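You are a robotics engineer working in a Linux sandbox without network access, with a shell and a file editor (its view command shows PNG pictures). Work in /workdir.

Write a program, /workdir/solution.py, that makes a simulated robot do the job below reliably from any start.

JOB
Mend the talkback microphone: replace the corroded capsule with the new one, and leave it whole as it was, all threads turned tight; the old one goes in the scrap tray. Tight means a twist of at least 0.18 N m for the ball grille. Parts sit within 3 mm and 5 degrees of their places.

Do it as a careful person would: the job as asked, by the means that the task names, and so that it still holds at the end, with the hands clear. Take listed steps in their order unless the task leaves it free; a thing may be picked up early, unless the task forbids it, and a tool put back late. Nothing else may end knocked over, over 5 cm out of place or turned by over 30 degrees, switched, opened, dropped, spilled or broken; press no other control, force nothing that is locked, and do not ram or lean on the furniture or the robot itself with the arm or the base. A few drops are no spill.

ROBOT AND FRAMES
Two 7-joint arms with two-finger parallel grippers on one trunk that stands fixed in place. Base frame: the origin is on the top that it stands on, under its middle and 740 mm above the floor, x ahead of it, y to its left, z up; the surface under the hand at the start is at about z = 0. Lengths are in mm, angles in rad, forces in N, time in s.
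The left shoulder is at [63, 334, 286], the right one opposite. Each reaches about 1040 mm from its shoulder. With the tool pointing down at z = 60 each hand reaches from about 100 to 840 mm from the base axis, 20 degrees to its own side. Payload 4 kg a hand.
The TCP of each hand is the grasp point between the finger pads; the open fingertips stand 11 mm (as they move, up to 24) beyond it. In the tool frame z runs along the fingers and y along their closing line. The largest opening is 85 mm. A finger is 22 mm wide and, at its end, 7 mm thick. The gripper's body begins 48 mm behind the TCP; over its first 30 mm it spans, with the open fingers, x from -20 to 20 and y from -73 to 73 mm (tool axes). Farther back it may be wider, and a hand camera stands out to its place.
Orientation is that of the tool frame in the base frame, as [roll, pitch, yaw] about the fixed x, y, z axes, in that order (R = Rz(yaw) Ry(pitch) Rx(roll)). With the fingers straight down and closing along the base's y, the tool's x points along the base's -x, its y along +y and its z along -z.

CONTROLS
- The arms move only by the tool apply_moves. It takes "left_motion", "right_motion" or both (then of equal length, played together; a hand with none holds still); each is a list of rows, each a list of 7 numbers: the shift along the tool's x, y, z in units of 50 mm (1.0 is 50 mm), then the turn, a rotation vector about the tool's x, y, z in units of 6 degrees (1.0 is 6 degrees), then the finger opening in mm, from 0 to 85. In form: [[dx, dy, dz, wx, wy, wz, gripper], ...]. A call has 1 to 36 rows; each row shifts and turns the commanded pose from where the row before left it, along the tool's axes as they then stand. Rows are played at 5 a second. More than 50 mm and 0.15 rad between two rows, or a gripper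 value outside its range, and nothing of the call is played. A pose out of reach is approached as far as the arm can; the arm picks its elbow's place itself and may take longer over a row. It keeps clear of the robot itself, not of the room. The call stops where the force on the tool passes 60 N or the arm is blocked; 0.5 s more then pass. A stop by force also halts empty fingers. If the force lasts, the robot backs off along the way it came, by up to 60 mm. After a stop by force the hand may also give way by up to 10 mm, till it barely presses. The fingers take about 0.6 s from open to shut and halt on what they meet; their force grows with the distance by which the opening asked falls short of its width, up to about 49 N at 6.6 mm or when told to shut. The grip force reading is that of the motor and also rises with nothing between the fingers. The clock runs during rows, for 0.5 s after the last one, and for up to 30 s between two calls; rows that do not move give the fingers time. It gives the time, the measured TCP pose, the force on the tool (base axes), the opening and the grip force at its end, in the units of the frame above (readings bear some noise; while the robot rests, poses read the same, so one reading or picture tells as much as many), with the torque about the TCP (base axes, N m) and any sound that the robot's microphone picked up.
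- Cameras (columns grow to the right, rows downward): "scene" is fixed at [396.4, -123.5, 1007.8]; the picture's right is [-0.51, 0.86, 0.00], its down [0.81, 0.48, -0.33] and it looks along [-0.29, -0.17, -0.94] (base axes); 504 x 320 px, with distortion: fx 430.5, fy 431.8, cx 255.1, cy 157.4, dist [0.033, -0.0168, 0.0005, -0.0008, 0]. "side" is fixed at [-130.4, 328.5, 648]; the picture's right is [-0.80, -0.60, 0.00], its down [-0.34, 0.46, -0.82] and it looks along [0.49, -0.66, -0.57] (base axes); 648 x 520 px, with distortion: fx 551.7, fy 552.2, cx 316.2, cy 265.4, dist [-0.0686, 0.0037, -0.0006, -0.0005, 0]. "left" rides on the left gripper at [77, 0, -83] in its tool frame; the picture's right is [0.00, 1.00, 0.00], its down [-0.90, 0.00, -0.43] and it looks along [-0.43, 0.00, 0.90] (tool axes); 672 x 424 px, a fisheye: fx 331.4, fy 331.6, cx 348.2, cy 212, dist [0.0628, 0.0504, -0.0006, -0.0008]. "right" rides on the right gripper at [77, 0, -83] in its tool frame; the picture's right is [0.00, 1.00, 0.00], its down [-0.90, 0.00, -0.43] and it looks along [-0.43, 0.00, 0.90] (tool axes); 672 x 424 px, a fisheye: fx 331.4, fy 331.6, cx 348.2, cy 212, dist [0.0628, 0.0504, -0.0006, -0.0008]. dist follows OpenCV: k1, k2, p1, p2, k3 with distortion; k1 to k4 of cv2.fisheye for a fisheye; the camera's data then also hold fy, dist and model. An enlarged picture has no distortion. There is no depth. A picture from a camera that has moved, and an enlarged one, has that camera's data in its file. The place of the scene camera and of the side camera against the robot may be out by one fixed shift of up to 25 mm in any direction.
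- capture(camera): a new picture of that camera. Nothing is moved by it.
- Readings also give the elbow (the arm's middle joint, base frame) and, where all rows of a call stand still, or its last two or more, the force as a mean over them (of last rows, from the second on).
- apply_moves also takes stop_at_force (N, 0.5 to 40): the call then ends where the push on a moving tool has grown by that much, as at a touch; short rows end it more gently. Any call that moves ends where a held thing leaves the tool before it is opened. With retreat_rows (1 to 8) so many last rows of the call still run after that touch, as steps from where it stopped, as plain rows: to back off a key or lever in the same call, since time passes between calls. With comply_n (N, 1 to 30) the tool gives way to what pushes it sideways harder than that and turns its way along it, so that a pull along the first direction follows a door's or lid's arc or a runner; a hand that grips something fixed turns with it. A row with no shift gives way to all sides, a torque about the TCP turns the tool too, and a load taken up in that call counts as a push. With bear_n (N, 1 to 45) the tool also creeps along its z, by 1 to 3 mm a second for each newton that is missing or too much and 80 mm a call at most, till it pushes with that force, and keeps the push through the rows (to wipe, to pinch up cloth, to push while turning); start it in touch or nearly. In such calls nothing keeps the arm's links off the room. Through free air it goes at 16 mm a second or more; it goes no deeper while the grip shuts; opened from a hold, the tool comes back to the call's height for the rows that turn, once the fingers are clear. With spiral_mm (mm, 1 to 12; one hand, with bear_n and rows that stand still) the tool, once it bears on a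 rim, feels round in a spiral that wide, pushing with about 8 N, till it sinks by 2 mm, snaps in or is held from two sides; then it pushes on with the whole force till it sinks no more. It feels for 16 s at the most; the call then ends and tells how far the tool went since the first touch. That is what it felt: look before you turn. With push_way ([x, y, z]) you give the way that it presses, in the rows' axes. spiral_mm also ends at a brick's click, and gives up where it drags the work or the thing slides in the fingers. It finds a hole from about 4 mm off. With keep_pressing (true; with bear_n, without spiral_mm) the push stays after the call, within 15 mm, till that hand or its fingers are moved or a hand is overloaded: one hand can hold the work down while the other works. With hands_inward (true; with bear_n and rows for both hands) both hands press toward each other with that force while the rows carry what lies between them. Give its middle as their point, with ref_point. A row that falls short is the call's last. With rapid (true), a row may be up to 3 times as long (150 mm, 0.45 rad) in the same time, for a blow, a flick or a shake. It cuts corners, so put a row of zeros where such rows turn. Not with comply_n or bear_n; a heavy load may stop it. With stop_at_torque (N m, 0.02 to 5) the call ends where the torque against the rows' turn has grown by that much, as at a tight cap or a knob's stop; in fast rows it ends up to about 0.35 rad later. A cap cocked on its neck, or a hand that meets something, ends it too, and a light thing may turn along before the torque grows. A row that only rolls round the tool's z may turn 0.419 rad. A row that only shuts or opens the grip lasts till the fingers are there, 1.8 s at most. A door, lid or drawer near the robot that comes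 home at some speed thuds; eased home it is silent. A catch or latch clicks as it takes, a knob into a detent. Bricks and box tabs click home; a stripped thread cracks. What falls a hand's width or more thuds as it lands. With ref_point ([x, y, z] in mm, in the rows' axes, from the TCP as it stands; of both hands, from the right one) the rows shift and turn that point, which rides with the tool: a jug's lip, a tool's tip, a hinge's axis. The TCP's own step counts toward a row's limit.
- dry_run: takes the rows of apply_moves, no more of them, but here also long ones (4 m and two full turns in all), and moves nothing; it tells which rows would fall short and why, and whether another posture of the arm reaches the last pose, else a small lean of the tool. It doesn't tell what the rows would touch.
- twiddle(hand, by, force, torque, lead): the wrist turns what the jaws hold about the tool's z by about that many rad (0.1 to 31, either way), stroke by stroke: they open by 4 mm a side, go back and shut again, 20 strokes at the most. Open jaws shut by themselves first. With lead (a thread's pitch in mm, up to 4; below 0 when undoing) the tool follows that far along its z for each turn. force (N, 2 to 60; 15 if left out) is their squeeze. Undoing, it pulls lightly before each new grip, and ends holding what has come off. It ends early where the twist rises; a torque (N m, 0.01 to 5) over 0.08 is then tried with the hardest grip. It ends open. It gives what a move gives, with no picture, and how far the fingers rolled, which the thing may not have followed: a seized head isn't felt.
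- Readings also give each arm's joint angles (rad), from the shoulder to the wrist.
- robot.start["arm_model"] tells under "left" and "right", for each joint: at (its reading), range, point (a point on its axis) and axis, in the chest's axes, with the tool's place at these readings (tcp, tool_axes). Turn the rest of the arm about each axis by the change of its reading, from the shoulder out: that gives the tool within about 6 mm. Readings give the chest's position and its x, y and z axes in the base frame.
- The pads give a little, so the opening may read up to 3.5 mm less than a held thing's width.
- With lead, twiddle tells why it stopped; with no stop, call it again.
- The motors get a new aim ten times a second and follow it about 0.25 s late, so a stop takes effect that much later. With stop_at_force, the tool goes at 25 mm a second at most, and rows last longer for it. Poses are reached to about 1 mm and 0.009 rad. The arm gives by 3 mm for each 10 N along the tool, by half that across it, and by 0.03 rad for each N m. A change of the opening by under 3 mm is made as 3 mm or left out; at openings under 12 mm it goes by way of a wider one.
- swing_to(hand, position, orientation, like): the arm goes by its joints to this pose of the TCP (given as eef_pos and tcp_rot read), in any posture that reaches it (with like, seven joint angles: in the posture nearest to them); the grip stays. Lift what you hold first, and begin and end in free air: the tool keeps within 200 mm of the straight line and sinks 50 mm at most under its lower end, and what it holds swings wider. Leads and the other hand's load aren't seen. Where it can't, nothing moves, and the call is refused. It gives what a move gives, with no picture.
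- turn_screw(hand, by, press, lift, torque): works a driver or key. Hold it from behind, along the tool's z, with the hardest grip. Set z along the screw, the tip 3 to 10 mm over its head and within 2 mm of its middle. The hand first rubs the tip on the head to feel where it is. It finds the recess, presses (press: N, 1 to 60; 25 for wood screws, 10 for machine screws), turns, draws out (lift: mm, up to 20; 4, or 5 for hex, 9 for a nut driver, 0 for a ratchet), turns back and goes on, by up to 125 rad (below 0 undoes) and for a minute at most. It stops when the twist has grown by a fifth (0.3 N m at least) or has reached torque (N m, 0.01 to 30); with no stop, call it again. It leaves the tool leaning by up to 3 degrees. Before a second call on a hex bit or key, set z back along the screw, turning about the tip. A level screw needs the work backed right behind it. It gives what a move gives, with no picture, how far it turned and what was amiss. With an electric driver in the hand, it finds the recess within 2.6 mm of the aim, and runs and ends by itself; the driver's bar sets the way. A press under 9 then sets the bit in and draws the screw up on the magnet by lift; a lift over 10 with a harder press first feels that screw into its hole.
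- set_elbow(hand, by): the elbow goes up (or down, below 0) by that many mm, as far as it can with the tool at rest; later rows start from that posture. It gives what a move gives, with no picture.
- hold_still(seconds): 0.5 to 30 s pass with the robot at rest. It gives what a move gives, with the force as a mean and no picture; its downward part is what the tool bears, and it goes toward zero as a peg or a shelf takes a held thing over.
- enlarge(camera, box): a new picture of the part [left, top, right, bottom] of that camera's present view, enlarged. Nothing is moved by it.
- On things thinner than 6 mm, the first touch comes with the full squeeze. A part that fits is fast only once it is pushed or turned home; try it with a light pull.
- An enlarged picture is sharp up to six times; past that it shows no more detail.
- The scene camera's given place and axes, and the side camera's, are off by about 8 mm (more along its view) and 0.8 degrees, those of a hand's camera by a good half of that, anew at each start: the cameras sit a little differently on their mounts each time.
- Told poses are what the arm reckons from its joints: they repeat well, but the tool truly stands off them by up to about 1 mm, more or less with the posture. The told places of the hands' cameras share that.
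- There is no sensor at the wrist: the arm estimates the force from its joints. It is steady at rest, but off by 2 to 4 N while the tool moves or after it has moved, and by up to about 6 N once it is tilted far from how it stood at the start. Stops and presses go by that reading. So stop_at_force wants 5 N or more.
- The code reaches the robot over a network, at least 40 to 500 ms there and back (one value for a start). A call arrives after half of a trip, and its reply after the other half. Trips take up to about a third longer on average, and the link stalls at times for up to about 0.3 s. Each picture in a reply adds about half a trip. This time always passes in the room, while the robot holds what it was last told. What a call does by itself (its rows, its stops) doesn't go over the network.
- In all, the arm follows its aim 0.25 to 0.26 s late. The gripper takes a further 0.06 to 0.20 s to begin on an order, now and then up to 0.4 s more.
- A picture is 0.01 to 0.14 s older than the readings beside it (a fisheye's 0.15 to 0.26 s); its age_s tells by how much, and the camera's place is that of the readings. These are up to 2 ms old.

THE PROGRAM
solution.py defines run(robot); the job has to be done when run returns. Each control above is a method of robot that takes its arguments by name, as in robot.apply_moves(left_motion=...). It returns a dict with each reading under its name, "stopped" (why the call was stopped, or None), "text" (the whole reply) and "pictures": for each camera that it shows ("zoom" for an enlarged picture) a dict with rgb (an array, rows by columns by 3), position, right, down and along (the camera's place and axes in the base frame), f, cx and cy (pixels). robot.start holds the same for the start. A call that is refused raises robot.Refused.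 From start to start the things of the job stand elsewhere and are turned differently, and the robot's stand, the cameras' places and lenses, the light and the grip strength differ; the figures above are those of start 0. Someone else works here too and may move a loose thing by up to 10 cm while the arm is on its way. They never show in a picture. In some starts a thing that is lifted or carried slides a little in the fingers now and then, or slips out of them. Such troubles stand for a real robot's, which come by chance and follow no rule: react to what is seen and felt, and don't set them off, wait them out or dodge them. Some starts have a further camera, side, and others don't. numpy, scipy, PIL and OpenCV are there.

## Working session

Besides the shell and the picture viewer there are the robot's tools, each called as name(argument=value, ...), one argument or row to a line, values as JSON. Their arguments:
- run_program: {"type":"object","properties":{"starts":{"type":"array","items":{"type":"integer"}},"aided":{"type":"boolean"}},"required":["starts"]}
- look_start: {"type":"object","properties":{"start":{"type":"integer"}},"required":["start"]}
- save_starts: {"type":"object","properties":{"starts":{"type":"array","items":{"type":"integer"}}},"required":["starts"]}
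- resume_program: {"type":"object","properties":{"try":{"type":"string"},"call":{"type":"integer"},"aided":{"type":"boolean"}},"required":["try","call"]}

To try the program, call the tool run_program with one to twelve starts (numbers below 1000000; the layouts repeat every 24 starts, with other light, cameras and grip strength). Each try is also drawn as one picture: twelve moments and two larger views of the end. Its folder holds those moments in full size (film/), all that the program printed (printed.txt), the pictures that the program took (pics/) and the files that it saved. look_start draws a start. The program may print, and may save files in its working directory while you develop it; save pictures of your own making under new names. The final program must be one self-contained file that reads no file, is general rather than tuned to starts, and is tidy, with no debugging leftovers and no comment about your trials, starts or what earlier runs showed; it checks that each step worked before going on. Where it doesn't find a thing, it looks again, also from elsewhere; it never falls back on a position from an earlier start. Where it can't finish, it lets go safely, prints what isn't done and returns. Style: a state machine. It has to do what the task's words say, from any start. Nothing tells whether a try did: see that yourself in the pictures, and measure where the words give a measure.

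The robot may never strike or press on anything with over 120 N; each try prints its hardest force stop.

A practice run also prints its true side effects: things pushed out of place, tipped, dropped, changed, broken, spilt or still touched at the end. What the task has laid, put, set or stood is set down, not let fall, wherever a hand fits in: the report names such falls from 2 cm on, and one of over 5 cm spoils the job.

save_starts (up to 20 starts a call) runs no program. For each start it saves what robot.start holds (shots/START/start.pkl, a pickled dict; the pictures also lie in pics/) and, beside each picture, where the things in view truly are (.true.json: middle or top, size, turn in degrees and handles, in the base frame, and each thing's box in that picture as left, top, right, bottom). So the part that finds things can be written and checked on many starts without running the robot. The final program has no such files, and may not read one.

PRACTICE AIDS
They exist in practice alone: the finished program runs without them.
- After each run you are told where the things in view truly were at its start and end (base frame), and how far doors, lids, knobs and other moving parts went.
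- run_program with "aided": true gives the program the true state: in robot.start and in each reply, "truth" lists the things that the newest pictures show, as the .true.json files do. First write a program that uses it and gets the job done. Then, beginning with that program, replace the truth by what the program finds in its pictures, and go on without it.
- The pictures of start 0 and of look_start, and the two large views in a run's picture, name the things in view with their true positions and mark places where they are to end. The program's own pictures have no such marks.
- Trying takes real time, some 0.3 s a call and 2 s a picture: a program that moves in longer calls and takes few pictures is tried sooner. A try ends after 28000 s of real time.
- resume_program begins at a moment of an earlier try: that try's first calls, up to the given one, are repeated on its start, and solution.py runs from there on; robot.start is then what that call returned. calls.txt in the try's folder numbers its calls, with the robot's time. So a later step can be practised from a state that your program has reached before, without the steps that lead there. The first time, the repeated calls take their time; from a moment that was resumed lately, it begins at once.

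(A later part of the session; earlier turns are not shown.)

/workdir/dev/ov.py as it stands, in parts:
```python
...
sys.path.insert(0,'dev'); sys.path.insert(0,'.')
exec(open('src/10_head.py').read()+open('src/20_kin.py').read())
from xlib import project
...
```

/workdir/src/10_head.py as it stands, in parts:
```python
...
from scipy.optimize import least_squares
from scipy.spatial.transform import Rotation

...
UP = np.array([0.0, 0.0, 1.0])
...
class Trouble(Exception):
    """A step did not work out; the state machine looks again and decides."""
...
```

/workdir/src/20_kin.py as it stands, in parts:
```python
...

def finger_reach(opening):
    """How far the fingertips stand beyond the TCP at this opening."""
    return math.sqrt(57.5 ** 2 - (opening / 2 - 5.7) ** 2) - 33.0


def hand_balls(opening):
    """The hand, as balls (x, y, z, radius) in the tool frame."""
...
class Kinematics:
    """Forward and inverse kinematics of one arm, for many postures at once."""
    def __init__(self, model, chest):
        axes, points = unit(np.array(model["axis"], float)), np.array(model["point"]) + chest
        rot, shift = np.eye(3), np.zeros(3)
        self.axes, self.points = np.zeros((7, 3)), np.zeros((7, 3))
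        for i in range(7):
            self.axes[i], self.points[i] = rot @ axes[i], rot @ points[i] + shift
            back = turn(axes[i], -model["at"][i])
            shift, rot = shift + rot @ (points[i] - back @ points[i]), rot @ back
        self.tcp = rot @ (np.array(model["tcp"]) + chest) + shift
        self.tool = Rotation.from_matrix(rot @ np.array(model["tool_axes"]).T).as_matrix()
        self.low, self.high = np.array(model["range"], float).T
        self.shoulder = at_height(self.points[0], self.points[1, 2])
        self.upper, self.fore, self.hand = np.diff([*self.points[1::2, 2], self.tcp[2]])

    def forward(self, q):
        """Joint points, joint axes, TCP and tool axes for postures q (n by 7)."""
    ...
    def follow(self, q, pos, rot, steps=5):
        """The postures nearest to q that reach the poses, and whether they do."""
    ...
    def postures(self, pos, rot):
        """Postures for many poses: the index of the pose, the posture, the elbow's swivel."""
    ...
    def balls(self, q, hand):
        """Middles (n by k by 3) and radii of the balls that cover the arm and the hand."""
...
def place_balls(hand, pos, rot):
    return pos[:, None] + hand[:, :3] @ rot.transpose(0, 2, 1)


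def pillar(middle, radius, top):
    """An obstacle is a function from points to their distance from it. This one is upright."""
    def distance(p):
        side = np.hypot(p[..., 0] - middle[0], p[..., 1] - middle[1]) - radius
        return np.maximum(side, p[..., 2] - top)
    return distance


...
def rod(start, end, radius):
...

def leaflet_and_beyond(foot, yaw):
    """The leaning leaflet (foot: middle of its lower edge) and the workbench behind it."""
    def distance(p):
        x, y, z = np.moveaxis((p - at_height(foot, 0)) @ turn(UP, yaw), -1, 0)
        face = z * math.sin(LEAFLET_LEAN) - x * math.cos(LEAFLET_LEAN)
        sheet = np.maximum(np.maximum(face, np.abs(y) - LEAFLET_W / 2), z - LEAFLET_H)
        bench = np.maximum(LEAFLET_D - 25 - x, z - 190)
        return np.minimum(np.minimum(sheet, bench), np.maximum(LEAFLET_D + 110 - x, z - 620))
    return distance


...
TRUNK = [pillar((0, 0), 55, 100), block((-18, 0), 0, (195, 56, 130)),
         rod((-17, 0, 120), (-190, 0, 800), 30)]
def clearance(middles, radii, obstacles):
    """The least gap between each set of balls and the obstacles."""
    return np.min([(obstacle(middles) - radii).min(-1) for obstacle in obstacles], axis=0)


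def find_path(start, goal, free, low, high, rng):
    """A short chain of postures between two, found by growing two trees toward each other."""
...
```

run_program(
  starts=[3],
)

```text
start 3: the program ran to its end; ended at 64 s after 14 calls; force stops 0; side effects: none; picture: runs/012_start3/film.png
truly, at the start (base frame, mm): new capsule middle [197.0, 270.0, 12.0], turned 2.0 degrees; ball grille middle [255.0, 150.0, 156.0], turned -90.0 degrees; scrap top [210.0, -46.0, 4.0], turned -85.0 degrees; microphone leaflet middle [430.0, 204.0, 143.0], turned -89.0 degrees; guitar neck middle [565.0, 200.0, 133.0], turned 90.0 degrees; talkback microphone middle [255.0, 150.0, 68.0], turned -90.0 degrees; scrap tray middle [210.0, -46.0, 13.0], turned -85.0 degrees; green patch plug middle [380.0, 535.0, 7.0], turned -178.0 degrees; green patch plug middle [340.0, 535.0, 7.0], turned -178.0 degrees; red patch plug middle [300.0, 535.0, 7.0], turned -178.0 degrees; red patch plug middle [260.0, 535.0, 7.0], turned -178.0 degrees; maple block middle [660.0, -140.0, 135.0], turned 90.0 degrees; green patch lead middle [361.0, 659.0, 3.0]; capsule board middle [267.0, 358.0, 7.0], turned -97.0 degrees; fret press ram middle [731.0, 200.0, 271.0], slid to 0.0 (shut 0.0, open 25.0); red patch lead middle [281.0, 659.0, 3.0]
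truly, at the end (base frame, mm): new capsule middle [197.0, 270.0, 12.0], turned 2.0 degrees; ball grille middle [255.0, 150.0, 156.0], turned -90.0 degrees; scrap top [210.0, -46.0, 4.0], turned -85.0 degrees; red patch lead middle [281.0, 659.0, 3.0]
truly, parts that move: fret press ram slides from 0 (shut) to 25 (open) mm: 0 at the start, 0 to 0 on the way, 0 at the end; fret press lever turns from 0 (shut) to 100 (open) degrees: -0 at the start, -0 to -0 on the way, -0 at the end
-1.867 -1.333]
left t 9.7 real 5.5 asked [ 2.036 -0.576  0.718  1.675  0.388  1.897  0.368] got [ 1.951 -0.56   0.712  1.693  0.374  1.869  0.44 ] maxmove 2.993 pos [249.9, 249.6, 429.7] None
     []
left t 14.4 real 2.8 asked [ 1.69  -0.433  0.687  1.675  0.277  1.801 -0.944] got [ 1.576 -0.417  0.648  1.691  0.255  1.782 -0.876] maxmove 1.316 pos [249.9, 249.5, 429.9] None
     []
left t 18.8 real 2.5 asked [ 0.75  -0.267  1.056  2.332 -0.95   1.404 -0.98 ] got [ 0.681 -0.279  1.018  2.358 -0.932  1.417 -0.967] maxmove 1.187 pos [255.4, 149.8, 399.8] None
     []
REFUSED it found no way there; nothing moved [1.879 0.929 1.397 1.478 0.227 1.924 1.332]
left t 23.2 real 2.4 asked [-0.584  0.259  1.035  1.283 -0.224  1.72  -1.571] got [-0.559  0.222  1.037  1.306 -0.192  1.717 -1.59 ] maxmove 1.2400000000000002 pos [149.9, 700.4, 430.5] None
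     []
left hand would fall short: row 2 (row 2: the arm would meet the robot's body; short by 74.0 mm and 0.0 rad; no clear posture reaches the last pose from here; it does with the tool turned by [0.0, 0.262, 0.0] rad about the base axes) ['stopped', 'text', 'left hand would fall short', 'pictures']
right t 26.1 real 1.5 asked [ 0.749 -0.278 -0.     1.628  0.     1.792  2.393] got [ 0.768 -0.281  0.016  1.628  0.005  1.792  2.389] maxmove 0.698 pos [200.2, -200.3, 450.4] None
     []
right t 38.5 real 6.9 asked [ 1.185 -0.308  0.485  1.675 -2.998 -1.739  0.805] got [ 1.15  -0.318  0.464  1.688 -2.998 -1.737  0.817] maxmove 3.529 pos [250.4, -250.0, 429.9] None
     []
right t 44.0 real 3.0 asked [ 1.185 -0.308  0.485  1.675 -2.998 -1.739  2.405] got [ 1.19  -0.323  0.485  1.689 -2.99  -1.74   2.396] maxmove 1.579 pos [249.5, -249.8, 429.7] None
     []
right t 58.4 real 7.8 asked [ 1.287  0.267  2.088  2.333 -0.956  1.979 -0.581] got [ 1.34   0.288  2.236  2.358 -0.873  2.039 -0.524] maxmove 3.779 pos [254.9, -149.9, 399.6] None
     []
REFUSED it found no way there; nothing moved [1.879 0.929 1.397 1.477 0.227 1.924 1.331]
right t 63.8 real 2.8 asked [ 1.059 -0.258  2.105  1.284  0.224  1.72  -2.048] got [ 0.958 -0.257  2.049  1.307  0.23   1.714 -2.005] maxmove 1.4809999999999999 pos [149.8, -700.0, 430.0] None
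     []
right hand would fall short: row 2 (row 2: the arm would meet the robot's body; short by 122.0 mm and 0.0 rad; no clear posture reaches the last pose from here; it does with the tool turned by [-0.192, 0.192, 0.0] rad about the base axes) ['stopped', 'text', 'right hand would fall short', 'pictures']
```

```bash
cd /workdir && python3 - <<'EOF'
import re
s=open('src/10_head.py').read()
s=s.replace("from scipy.spatial.transform import Rotation","from scipy.spatial.distance import cdist\nfrom scipy.spatial.transform import Rotation")
open('src/10_head.py','w').write(s)
s=open('src/20_kin.py').read()
s=s.replace('''def leaflet_and_beyond''','''def beads(middles, radii):
    def distance(p):
        return (cdist(p.reshape(-1, 3), middles) - radii).min(-1).reshape(p.shape[:-1])
    return distance


def leaflet_and_beyond''')
open('src/20_kin.py','w').write(s)
EOF
cat > src/30_arm.py <<'EOF'


@dataclass
class Approach:
    """A way to a pose: the posture to swing to, from which the tool goes straight."""
    score: float
    arm: "Arm"
    index: int
    posture: np.ndarray
    start: np.ndarray
    pos: np.ndarray
    rot: np.ndarray


class Arm:
    """One arm: its readings, its straight moves and its planned swings."""

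    def __init__(self, robot, name, readings):
        self.robot, self.name, self.readings = robot, name, readings
        self.kin = Kinematics(robot.start["arm_model"][name], np.array(readings["chest position"]))
        self.opening = min(self.width, 85.0)
        self.load = NO_LOAD
        self.other = None
        self.rng = np.random.default_rng(0)

    def read(self, key):
        return np.array(self.readings[f"{self.name}_{key}"], float)

    @property
    def pos(self):
        return self.read("eef_pos")

    @property
    def rot(self):
        return Rotation.from_euler("xyz", self.read("tcp_rot")).as_matrix()

    @property
    def posture(self):
        return self.read("joint angles")

    @property
    def width(self):
        return float(self.read("gripper_width"))

    def call(self, control, **arguments):
        reply = getattr(self.robot, control)(**arguments)
        self.readings.update(reply)
        return reply

    def play(self, rows, **guards):
        rows = [[*map(float, row), float(self.opening)] for row in rows]
        for first in range(0, len(rows), 36):
            reply = self.call("apply_moves", **{f"{self.name}_motion": rows[first:first + 36]},
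                              **guards)
            if reply["stopped"]:
                break
        return reply

    def glide(self, pos, rot=None, step=30.0, **guards):
        """Go straight to a pose, by so many mm a row."""
        now = self.rot
        shift = pos - self.pos
        twist = np.zeros(3) if rot is None else Rotation.from_matrix(now.T @ rot).as_rotvec()
        count = max(1, math.ceil(np.linalg.norm(shift) / step),
                    math.ceil(np.linalg.norm(twist) / 0.12))
        axes = now @ Rotation.from_rotvec(np.outer(range(count), twist / count)).as_matrix()
        return self.play([np.append(shift @ a / 50, twist / math.radians(6)) / count for a in axes],
                         **guards)

    def lift(self, by, step=20.0):
        return self.glide(self.pos + by * UP, step=step)

    def touch_down(self, reach, force=6.0, step=1.5):
        """Sink slowly until something is felt; tell whether it was."""
        return bool(self.glide(self.pos - reach * UP, step=step, stop_at_force=force)["stopped"])

    def grip(self, opening):
        self.opening = opening
        self.play(np.zeros((2, 6)))
        return self.width

    def weigh(self):
        self.play(np.zeros((3, 6)))
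        return self.read("mean force")

    def hand(self, opening=None):
        return np.concatenate([hand_balls(self.width if opening is None else opening), self.load])

    def gaps(self, postures, hand, obstacles):
        """How far each posture stays from the obstacles, the trunk and both arms."""
        middles, radii = self.kin.balls(postures, hand)
        theirs, sizes = self.other.kin.balls(self.other.posture[None], self.other.hand())
        fixed = [*TRUNK, self.other.kin.column, beads(theirs[0, sizes > 12], sizes[sizes > 12])]
        points = self.kin.forward(postures)[0]
        own = [self.kin.column, rod(points[:, 1:2], points[:, 3:4], 50)]
        return np.minimum(clearance(middles, radii, [*obstacles, *fixed]),
                          clearance(middles[:, 9:], radii[9:], own))

    def approaches(self, start, pos, rot, obstacles, hand, cost=0.0, floor=0.0):
        """Rank the ways of going straight from the starts to the poses, the best first."""
        start, pos = np.broadcast_arrays(start, pos + np.zeros((len(rot), 3)))
        stations = [pos + (start - pos) * share for share in (0, 0.15, 0.4, 0.7, 1)]
        room = np.min([clearance(place_balls(hand, p, rot), hand[:, 3], obstacles)
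                       for p in stations], axis=0)
        low = clearance(place_balls(hand, pos, rot), hand[:, 3], [bench_top])
        cost = cost + 12 / (2 + np.clip(room, 0, 30))
        fit = np.flatnonzero((room > 0) & (low > floor))
        fit = fit[np.argsort(cost[fit])[:400]]
        index, q, swivel = self.kin.postures(pos[fit], rot[fit])
        index = fit[index]
        score = cost[index] + 0.5 * swivel ** 2 + 0.15 * np.abs(q - self.posture).sum(1)
        best = np.argsort(score + 0.3 / self.kin.slack(q))[:1500]
        index, q, score = index[best], q[best], score[best]
        slack, gap = np.full(len(q), 0.5), np.full(len(q), 40.0)
        for station in stations[::2] if len(q) else []:
            q, reached = self.kin.follow(q, station[index], rot[index])
            slack = np.minimum(slack, self.kin.slack(q) * reached)
            gap = np.minimum(gap, self.gaps(q, hand[hand[:, 3] > 20], [*obstacles, bench_top]))
        good = np.flatnonzero((slack > 0.06) & (gap > 8))
        score = score[good] + 0.15 / slack[good] + 15 / gap[good]
        return [Approach(s, self, index[k], q[k], start[index[k]], pos[index[k]], rot[index[k]])
                for s, k in sorted(zip(score, good))[:40]]

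    def travel(self, goal, obstacles):
        """Swing to a posture along a free path; tell whether it got there."""
        hand, obstacles = self.hand(), [*obstacles, bench_top]
        ends = np.array([self.posture, goal])
        end_gaps = self.gaps(ends, hand, obstacles)
        if end_gaps[1] < 0:
            return False

        def free(postures):
            away = np.abs(postures[:, None] - ends).max(-1)
            needed = np.minimum((end_gaps - 3 + 60 * away).min(1), 35)
            return self.gaps(postures, hand, obstacles) > needed

        path = find_path(*ends, free, self.kin.low + 0.05, self.kin.high - 0.05, self.rng)
        for a, b in zip(path or [], (path or [])[1:]):
            stops = np.linspace(a, b, 1 + math.ceil(np.abs(a - b).max() / 1.2))[1:]
            for q, pos, rot in zip(stops, *self.kin.forward(stops)[2:]):
                try:
                    reply = self.call("swing_to", hand=self.name, position=pos.tolist(), like=q.tolist(),
                                      orientation=Rotation.from_matrix(rot).as_euler("xyz").tolist())
                except self.robot.Refused:
                    return False
                if reply["stopped"]:
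                    raise Trouble(f"the {self.name} arm was stopped on its way: {reply['stopped']}")
        return path is not None
EOF
python3 - <<'EOF'
s=open('/workdir/src/20_kin.py').read()
s=s.replace('''        self.upper, self.fore, self.hand = np.diff''','''        self.column = pillar(self.shoulder, 52, self.shoulder[2] + 50)
        self.upper, self.fore, self.hand = np.diff''')
s=s.replace('''def finger_reach(opening):''','''NO_LOAD = np.zeros((0, 4))


def finger_reach(opening):''')
open('/workdir/src/20_kin.py','w').write(s)
EOF
cat shots/3/pics/000_side.true.json | head -60; python3 - <<'EOF'
import json,glob
T={}
for f in glob.glob('/workdir/shots/*/pics/*.true.json'):
    for t in json.load(open(f))['things']: T.setdefault(t['name'],t)
for n,t in T.items(): print(n,{k:v for k,v in t.items() if k not in('name','box')})
EOF
```

```text
{"time_s": 0.0, "things": [{"name": "new capsule", "centre": [197.0, 270.0, 12.0], "size": [23.0, 23.0, 33.0], "yaw": 2.0, "tilt": 90, "foot_top_z": [0.0, 23.0], "box": [292, 300, 310, 315]}, {"name": "ball grille", "centre": [255.0, 150.0, 156.0], "size": [53.0, 53.0, 56.0], "yaw": -90.0, "tilt": 0, "foot_top_z": [128.0, 184.0], "box": [347, 258, 376, 292]}, {"name": "scrap", "top": [210.0, -46.0, 4.0], "size": [124.0, 94.0], "yaw": -85.0}, {"name": "microphone leaflet", "centre": [430.0, 204.0, 143.0], "size": [420.0, 145.0, 287.0], "yaw": -89.0, "tilt": 0, "foot_top_z": [0.0, 287.0], "box": [329, 128, 489, 363]}, {"name": "guitar neck", "centre": [565.0, 200.0, 133.0], "size": [440.0, 56.0, 25.0], "yaw": 90.0, "tilt": 0, "foot_top_z": [120.0, 145.0], "box": [553, 265, 558, 278]}, {"name": "talkback microphone", "centre": [255.0, 150.0, 68.0], "size": [120.0, 120.0, 136.0], "yaw": -90.0, "tilt": 0, "foot_top_z": [0.0, 136.0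], "box": [328, 287, 389, 357]}, {"name": "scrap tray", "centre": [210.0, -46.0, 13.0], "size": [130.0, 100.0, 25.0], "yaw": -85.0, "tilt": 0, "foot_top_z": [0.0, 25.0], "box": [357, 368, 446, 445]}, {"name": "green patch plug", "centre": [380.0, 535.0, 7.0], "size": [14.0, 14.0, 75.0], "yaw": -178.0, "tilt": 90, "foot_top_z": [0.0, 14.0], "box": [303, 214, 320, 230]}, {"name": "green patch plug", "centre": [340.0, 535.0, 7.0], "size": [14.0, 14.0, 75.0], "yaw": -178.0, "tilt": 90, "foot_top_z": [0.0, 14.0], "box": [288, 218, 306, 236]}, {"name": "red patch plug", "centre": [300.0, 535.0, 7.0], "size": [14.0, 14.0, 75.0], "yaw": -178.0, "tilt": 90, "foot_top_z": [0.0, 14.0], "box": [274, 224, 291, 241]}, {"name": "red patch plug", "centre": [260.0, 535.0, 7.0], "size": [14.0, 14.0, 75.0], "yaw": -178.0, "tilt": 90, "foot_top_z": [0.0, 14.0], "box": [259, 229, 276, 246]}, {"name": "maple block", "centre": [660.0, -140.0, 135.0], "size": [100.0, 160.0, 30.0], "yaw": 90.0, "tilt": 0, "foot_top_z": [120.0, 150.0], "box": [581, 261, 654, 331]}, {"name": "green patch lead", "centre": [361.0, 659.0, 3.0], "corners": [[340.0, 571.0, 7.0], [380.0, 571.0, 7.0], [380.0, 730.0, 2.0], [348.0, 731.0, 2.0]], "top_z": 7.0, "box": [261, 188, 303, 219]}, {"name": "capsule board", "centre": [267.0, 358.0, 7.0], "size": [110.0, 90.0, 14.0], "yaw": -97.0, "tilt": 0, "foot_top_z": [0.0, 14.0], "box": [281, 254, 338, 297]}, {"name": "fret press ram", "centre": [731.0, 200.0, 271.0], "moves": "slides", "axis": [0.0, 0.0, -1.0], "now": 0.0, "shut_open": [0.0, 25.0], "box": [527, 118, 541, 156]}, {"name": "red patch lead", "centre": [281.0, 659.0, 3.0], "corners": [[260.0, 571.0, 7.0], [300.0, 571.0, 7.0], [297.0, 735.0, 2.0], [266.0, 733.0, 2.0]], "top_z": 7.0, "box": [247, 196, 275, 229]}]}new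 capsule {'centre': [197.0, 270.0, 12.0], 'size': [23.0, 23.0, 33.0], 'yaw': 2.0, 'tilt': 90, 'foot_top_z': [0.0, 23.0]}
ball grille {'centre': [255.0, 150.0, 156.0], 'size': [53.0, 53.0, 56.0], 'yaw': -90.0, 'tilt': 0, 'foot_top_z': [128.0, 184.0]}
scrap {'top': [210.0, -46.0, 4.0], 'size': [124.0, 94.0], 'yaw': -85.0}
microphone leaflet {'centre': [430.0, 204.0, 143.0], 'size': [420.0, 145.0, 287.0], 'yaw': -89.0, 'tilt': 0, 'foot_top_z': [0.0, 287.0]}
guitar neck {'centre': [565.0, 200.0, 133.0], 'size': [440.0, 56.0, 25.0], 'yaw': 90.0, 'tilt': 0, 'foot_top_z': [120.0, 145.0]}
talkback microphone {'centre': [255.0, 150.0, 68.0], 'size': [120.0, 120.0, 136.0], 'yaw': -90.0, 'tilt': 0, 'foot_top_z': [0.0, 136.0]}
scrap tray {'centre': [210.0, -46.0, 13.0], 'size': [130.0, 100.0, 25.0], 'yaw': -85.0, 'tilt': 0, 'foot_top_z': [0.0, 25.0]}
green patch plug {'centre': [380.0, 535.0, 7.0], 'size': [14.0, 14.0, 75.0], 'yaw': -178.0, 'tilt': 90, 'foot_top_z': [0.0, 14.0]}
red patch plug {'centre': [300.0, 535.0, 7.0], 'size': [14.0, 14.0, 75.0], 'yaw': -178.0, 'tilt': 90, 'foot_top_z': [0.0, 14.0]}
maple block {'centre': [660.0, -140.0, 135.0], 'size': [100.0, 160.0, 30.0], 'yaw': 90.0, 'tilt': 0, 'foot_top_z': [120.0, 150.0]}
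green patch lead {'centre': [361.0, 659.0, 3.0], 'corners': [[340.0, 571.0, 7.0], [380.0, 571.0, 7.0], [380.0, 730.0, 2.0], [348.0, 731.0, 2.0]], 'top_z': 7.0}
capsule board {'centre': [267.0, 358.0, 7.0], 'size': [110.0, 90.0, 14.0], 'yaw': -97.0, 'tilt': 0, 'foot_top_z': [0.0, 14.0]}
fret press ram {'centre': [731.0, 200.0, 271.0], 'moves': 'slides', 'axis': [0.0, 0.0, -1.0], 'now': 0.0, 'shut_open': [0.0, 25.0]}
red patch lead {'centre': [281.0, 659.0, 3.0], 'corners': [[260.0, 571.0, 7.0], [300.0, 571.0, 7.0], [297.0, 735.0, 2.0], [266.0, 733.0, 2.0]], 'top_z': 7.0}
middle fret {'centre': [565.0, 300.0, 146.0], 'moves': 'slides', 'axis': [0.0, 0.0, -1.0], 'now': 0.0, 'shut_open': [0.0, 2.0]}
fret press lever {'centre': [700.0, 340.0, 470.0], 'handles': [[700.0, 340.0, 545.0]], 'moves': 'turns', 'axis': [0.0, 1.0, 0.0], 'pivot': [700.0, 340.0, 295.0], 'now': -0.0, 'shut_open': [0.0, 100.0]}
purple patch plug {'centre': [460.0, -136.0, 7.0], 'size': [14.0, 14.0, 75.0], 'yaw': 2.0, 'tilt': 90, 'foot_top_z': [0.0, 14.0]}
blue patch plug {'centre': [380.0, -136.0, 7.0], 'size': [14.0, 14.0, 75.0], 'yaw': 2.0, 'tilt': 90, 'foot_top_z': [0.0, 14.0]}
yellow patch plug {'centre': [300.0, -135.0, 7.0], 'size': [14.0, 14.0, 75.0], 'yaw': 2.0, 'tilt': 90, 'foot_top_z': [0.0, 14.0]}
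polishing cloth {'centre': [699.0, 697.0, 121.0], 'corners': [[616.0, 588.0, 121.0], [811.0, 616.0, 121.0], [784.0, 813.0, 121.0], [588.0, 784.0, 121.0]], 'top_z': 123.0, 'own_corners': [[784.0, 813.0, 121.0], [588.0, 784.0, 121.0], [616.0, 588.0, 121.0], [811.0, 616.0, 121.0]], 'lies_open': 1.0}
blue patch lead {'centre': [360.0, -259.0, 3.0], 'corners': [[346.0, -333.0, 2.0], [376.0, -328.0, 2.0], [380.0, -171.0, 7.0], [340.0, -171.0, 7.0]], 'top_z': 7.0}
purple patch lead {'centre': [440.0, -259.0, 3.0], 'corners': [[424.0, -328.0, 2.0], [459.0, -330.0, 2.0], [460.0, -171.0, 7.0], [420.0, -171.0, 7.0]], 'top_z': 7.0}
cork sanding block {'centre': [810.0, -40.0, 135.0], 'size': [90.0, 56.0, 29.0], 'yaw': 95.0, 'tilt': 0, 'foot_top_z': [120.0, 149.0]}
```

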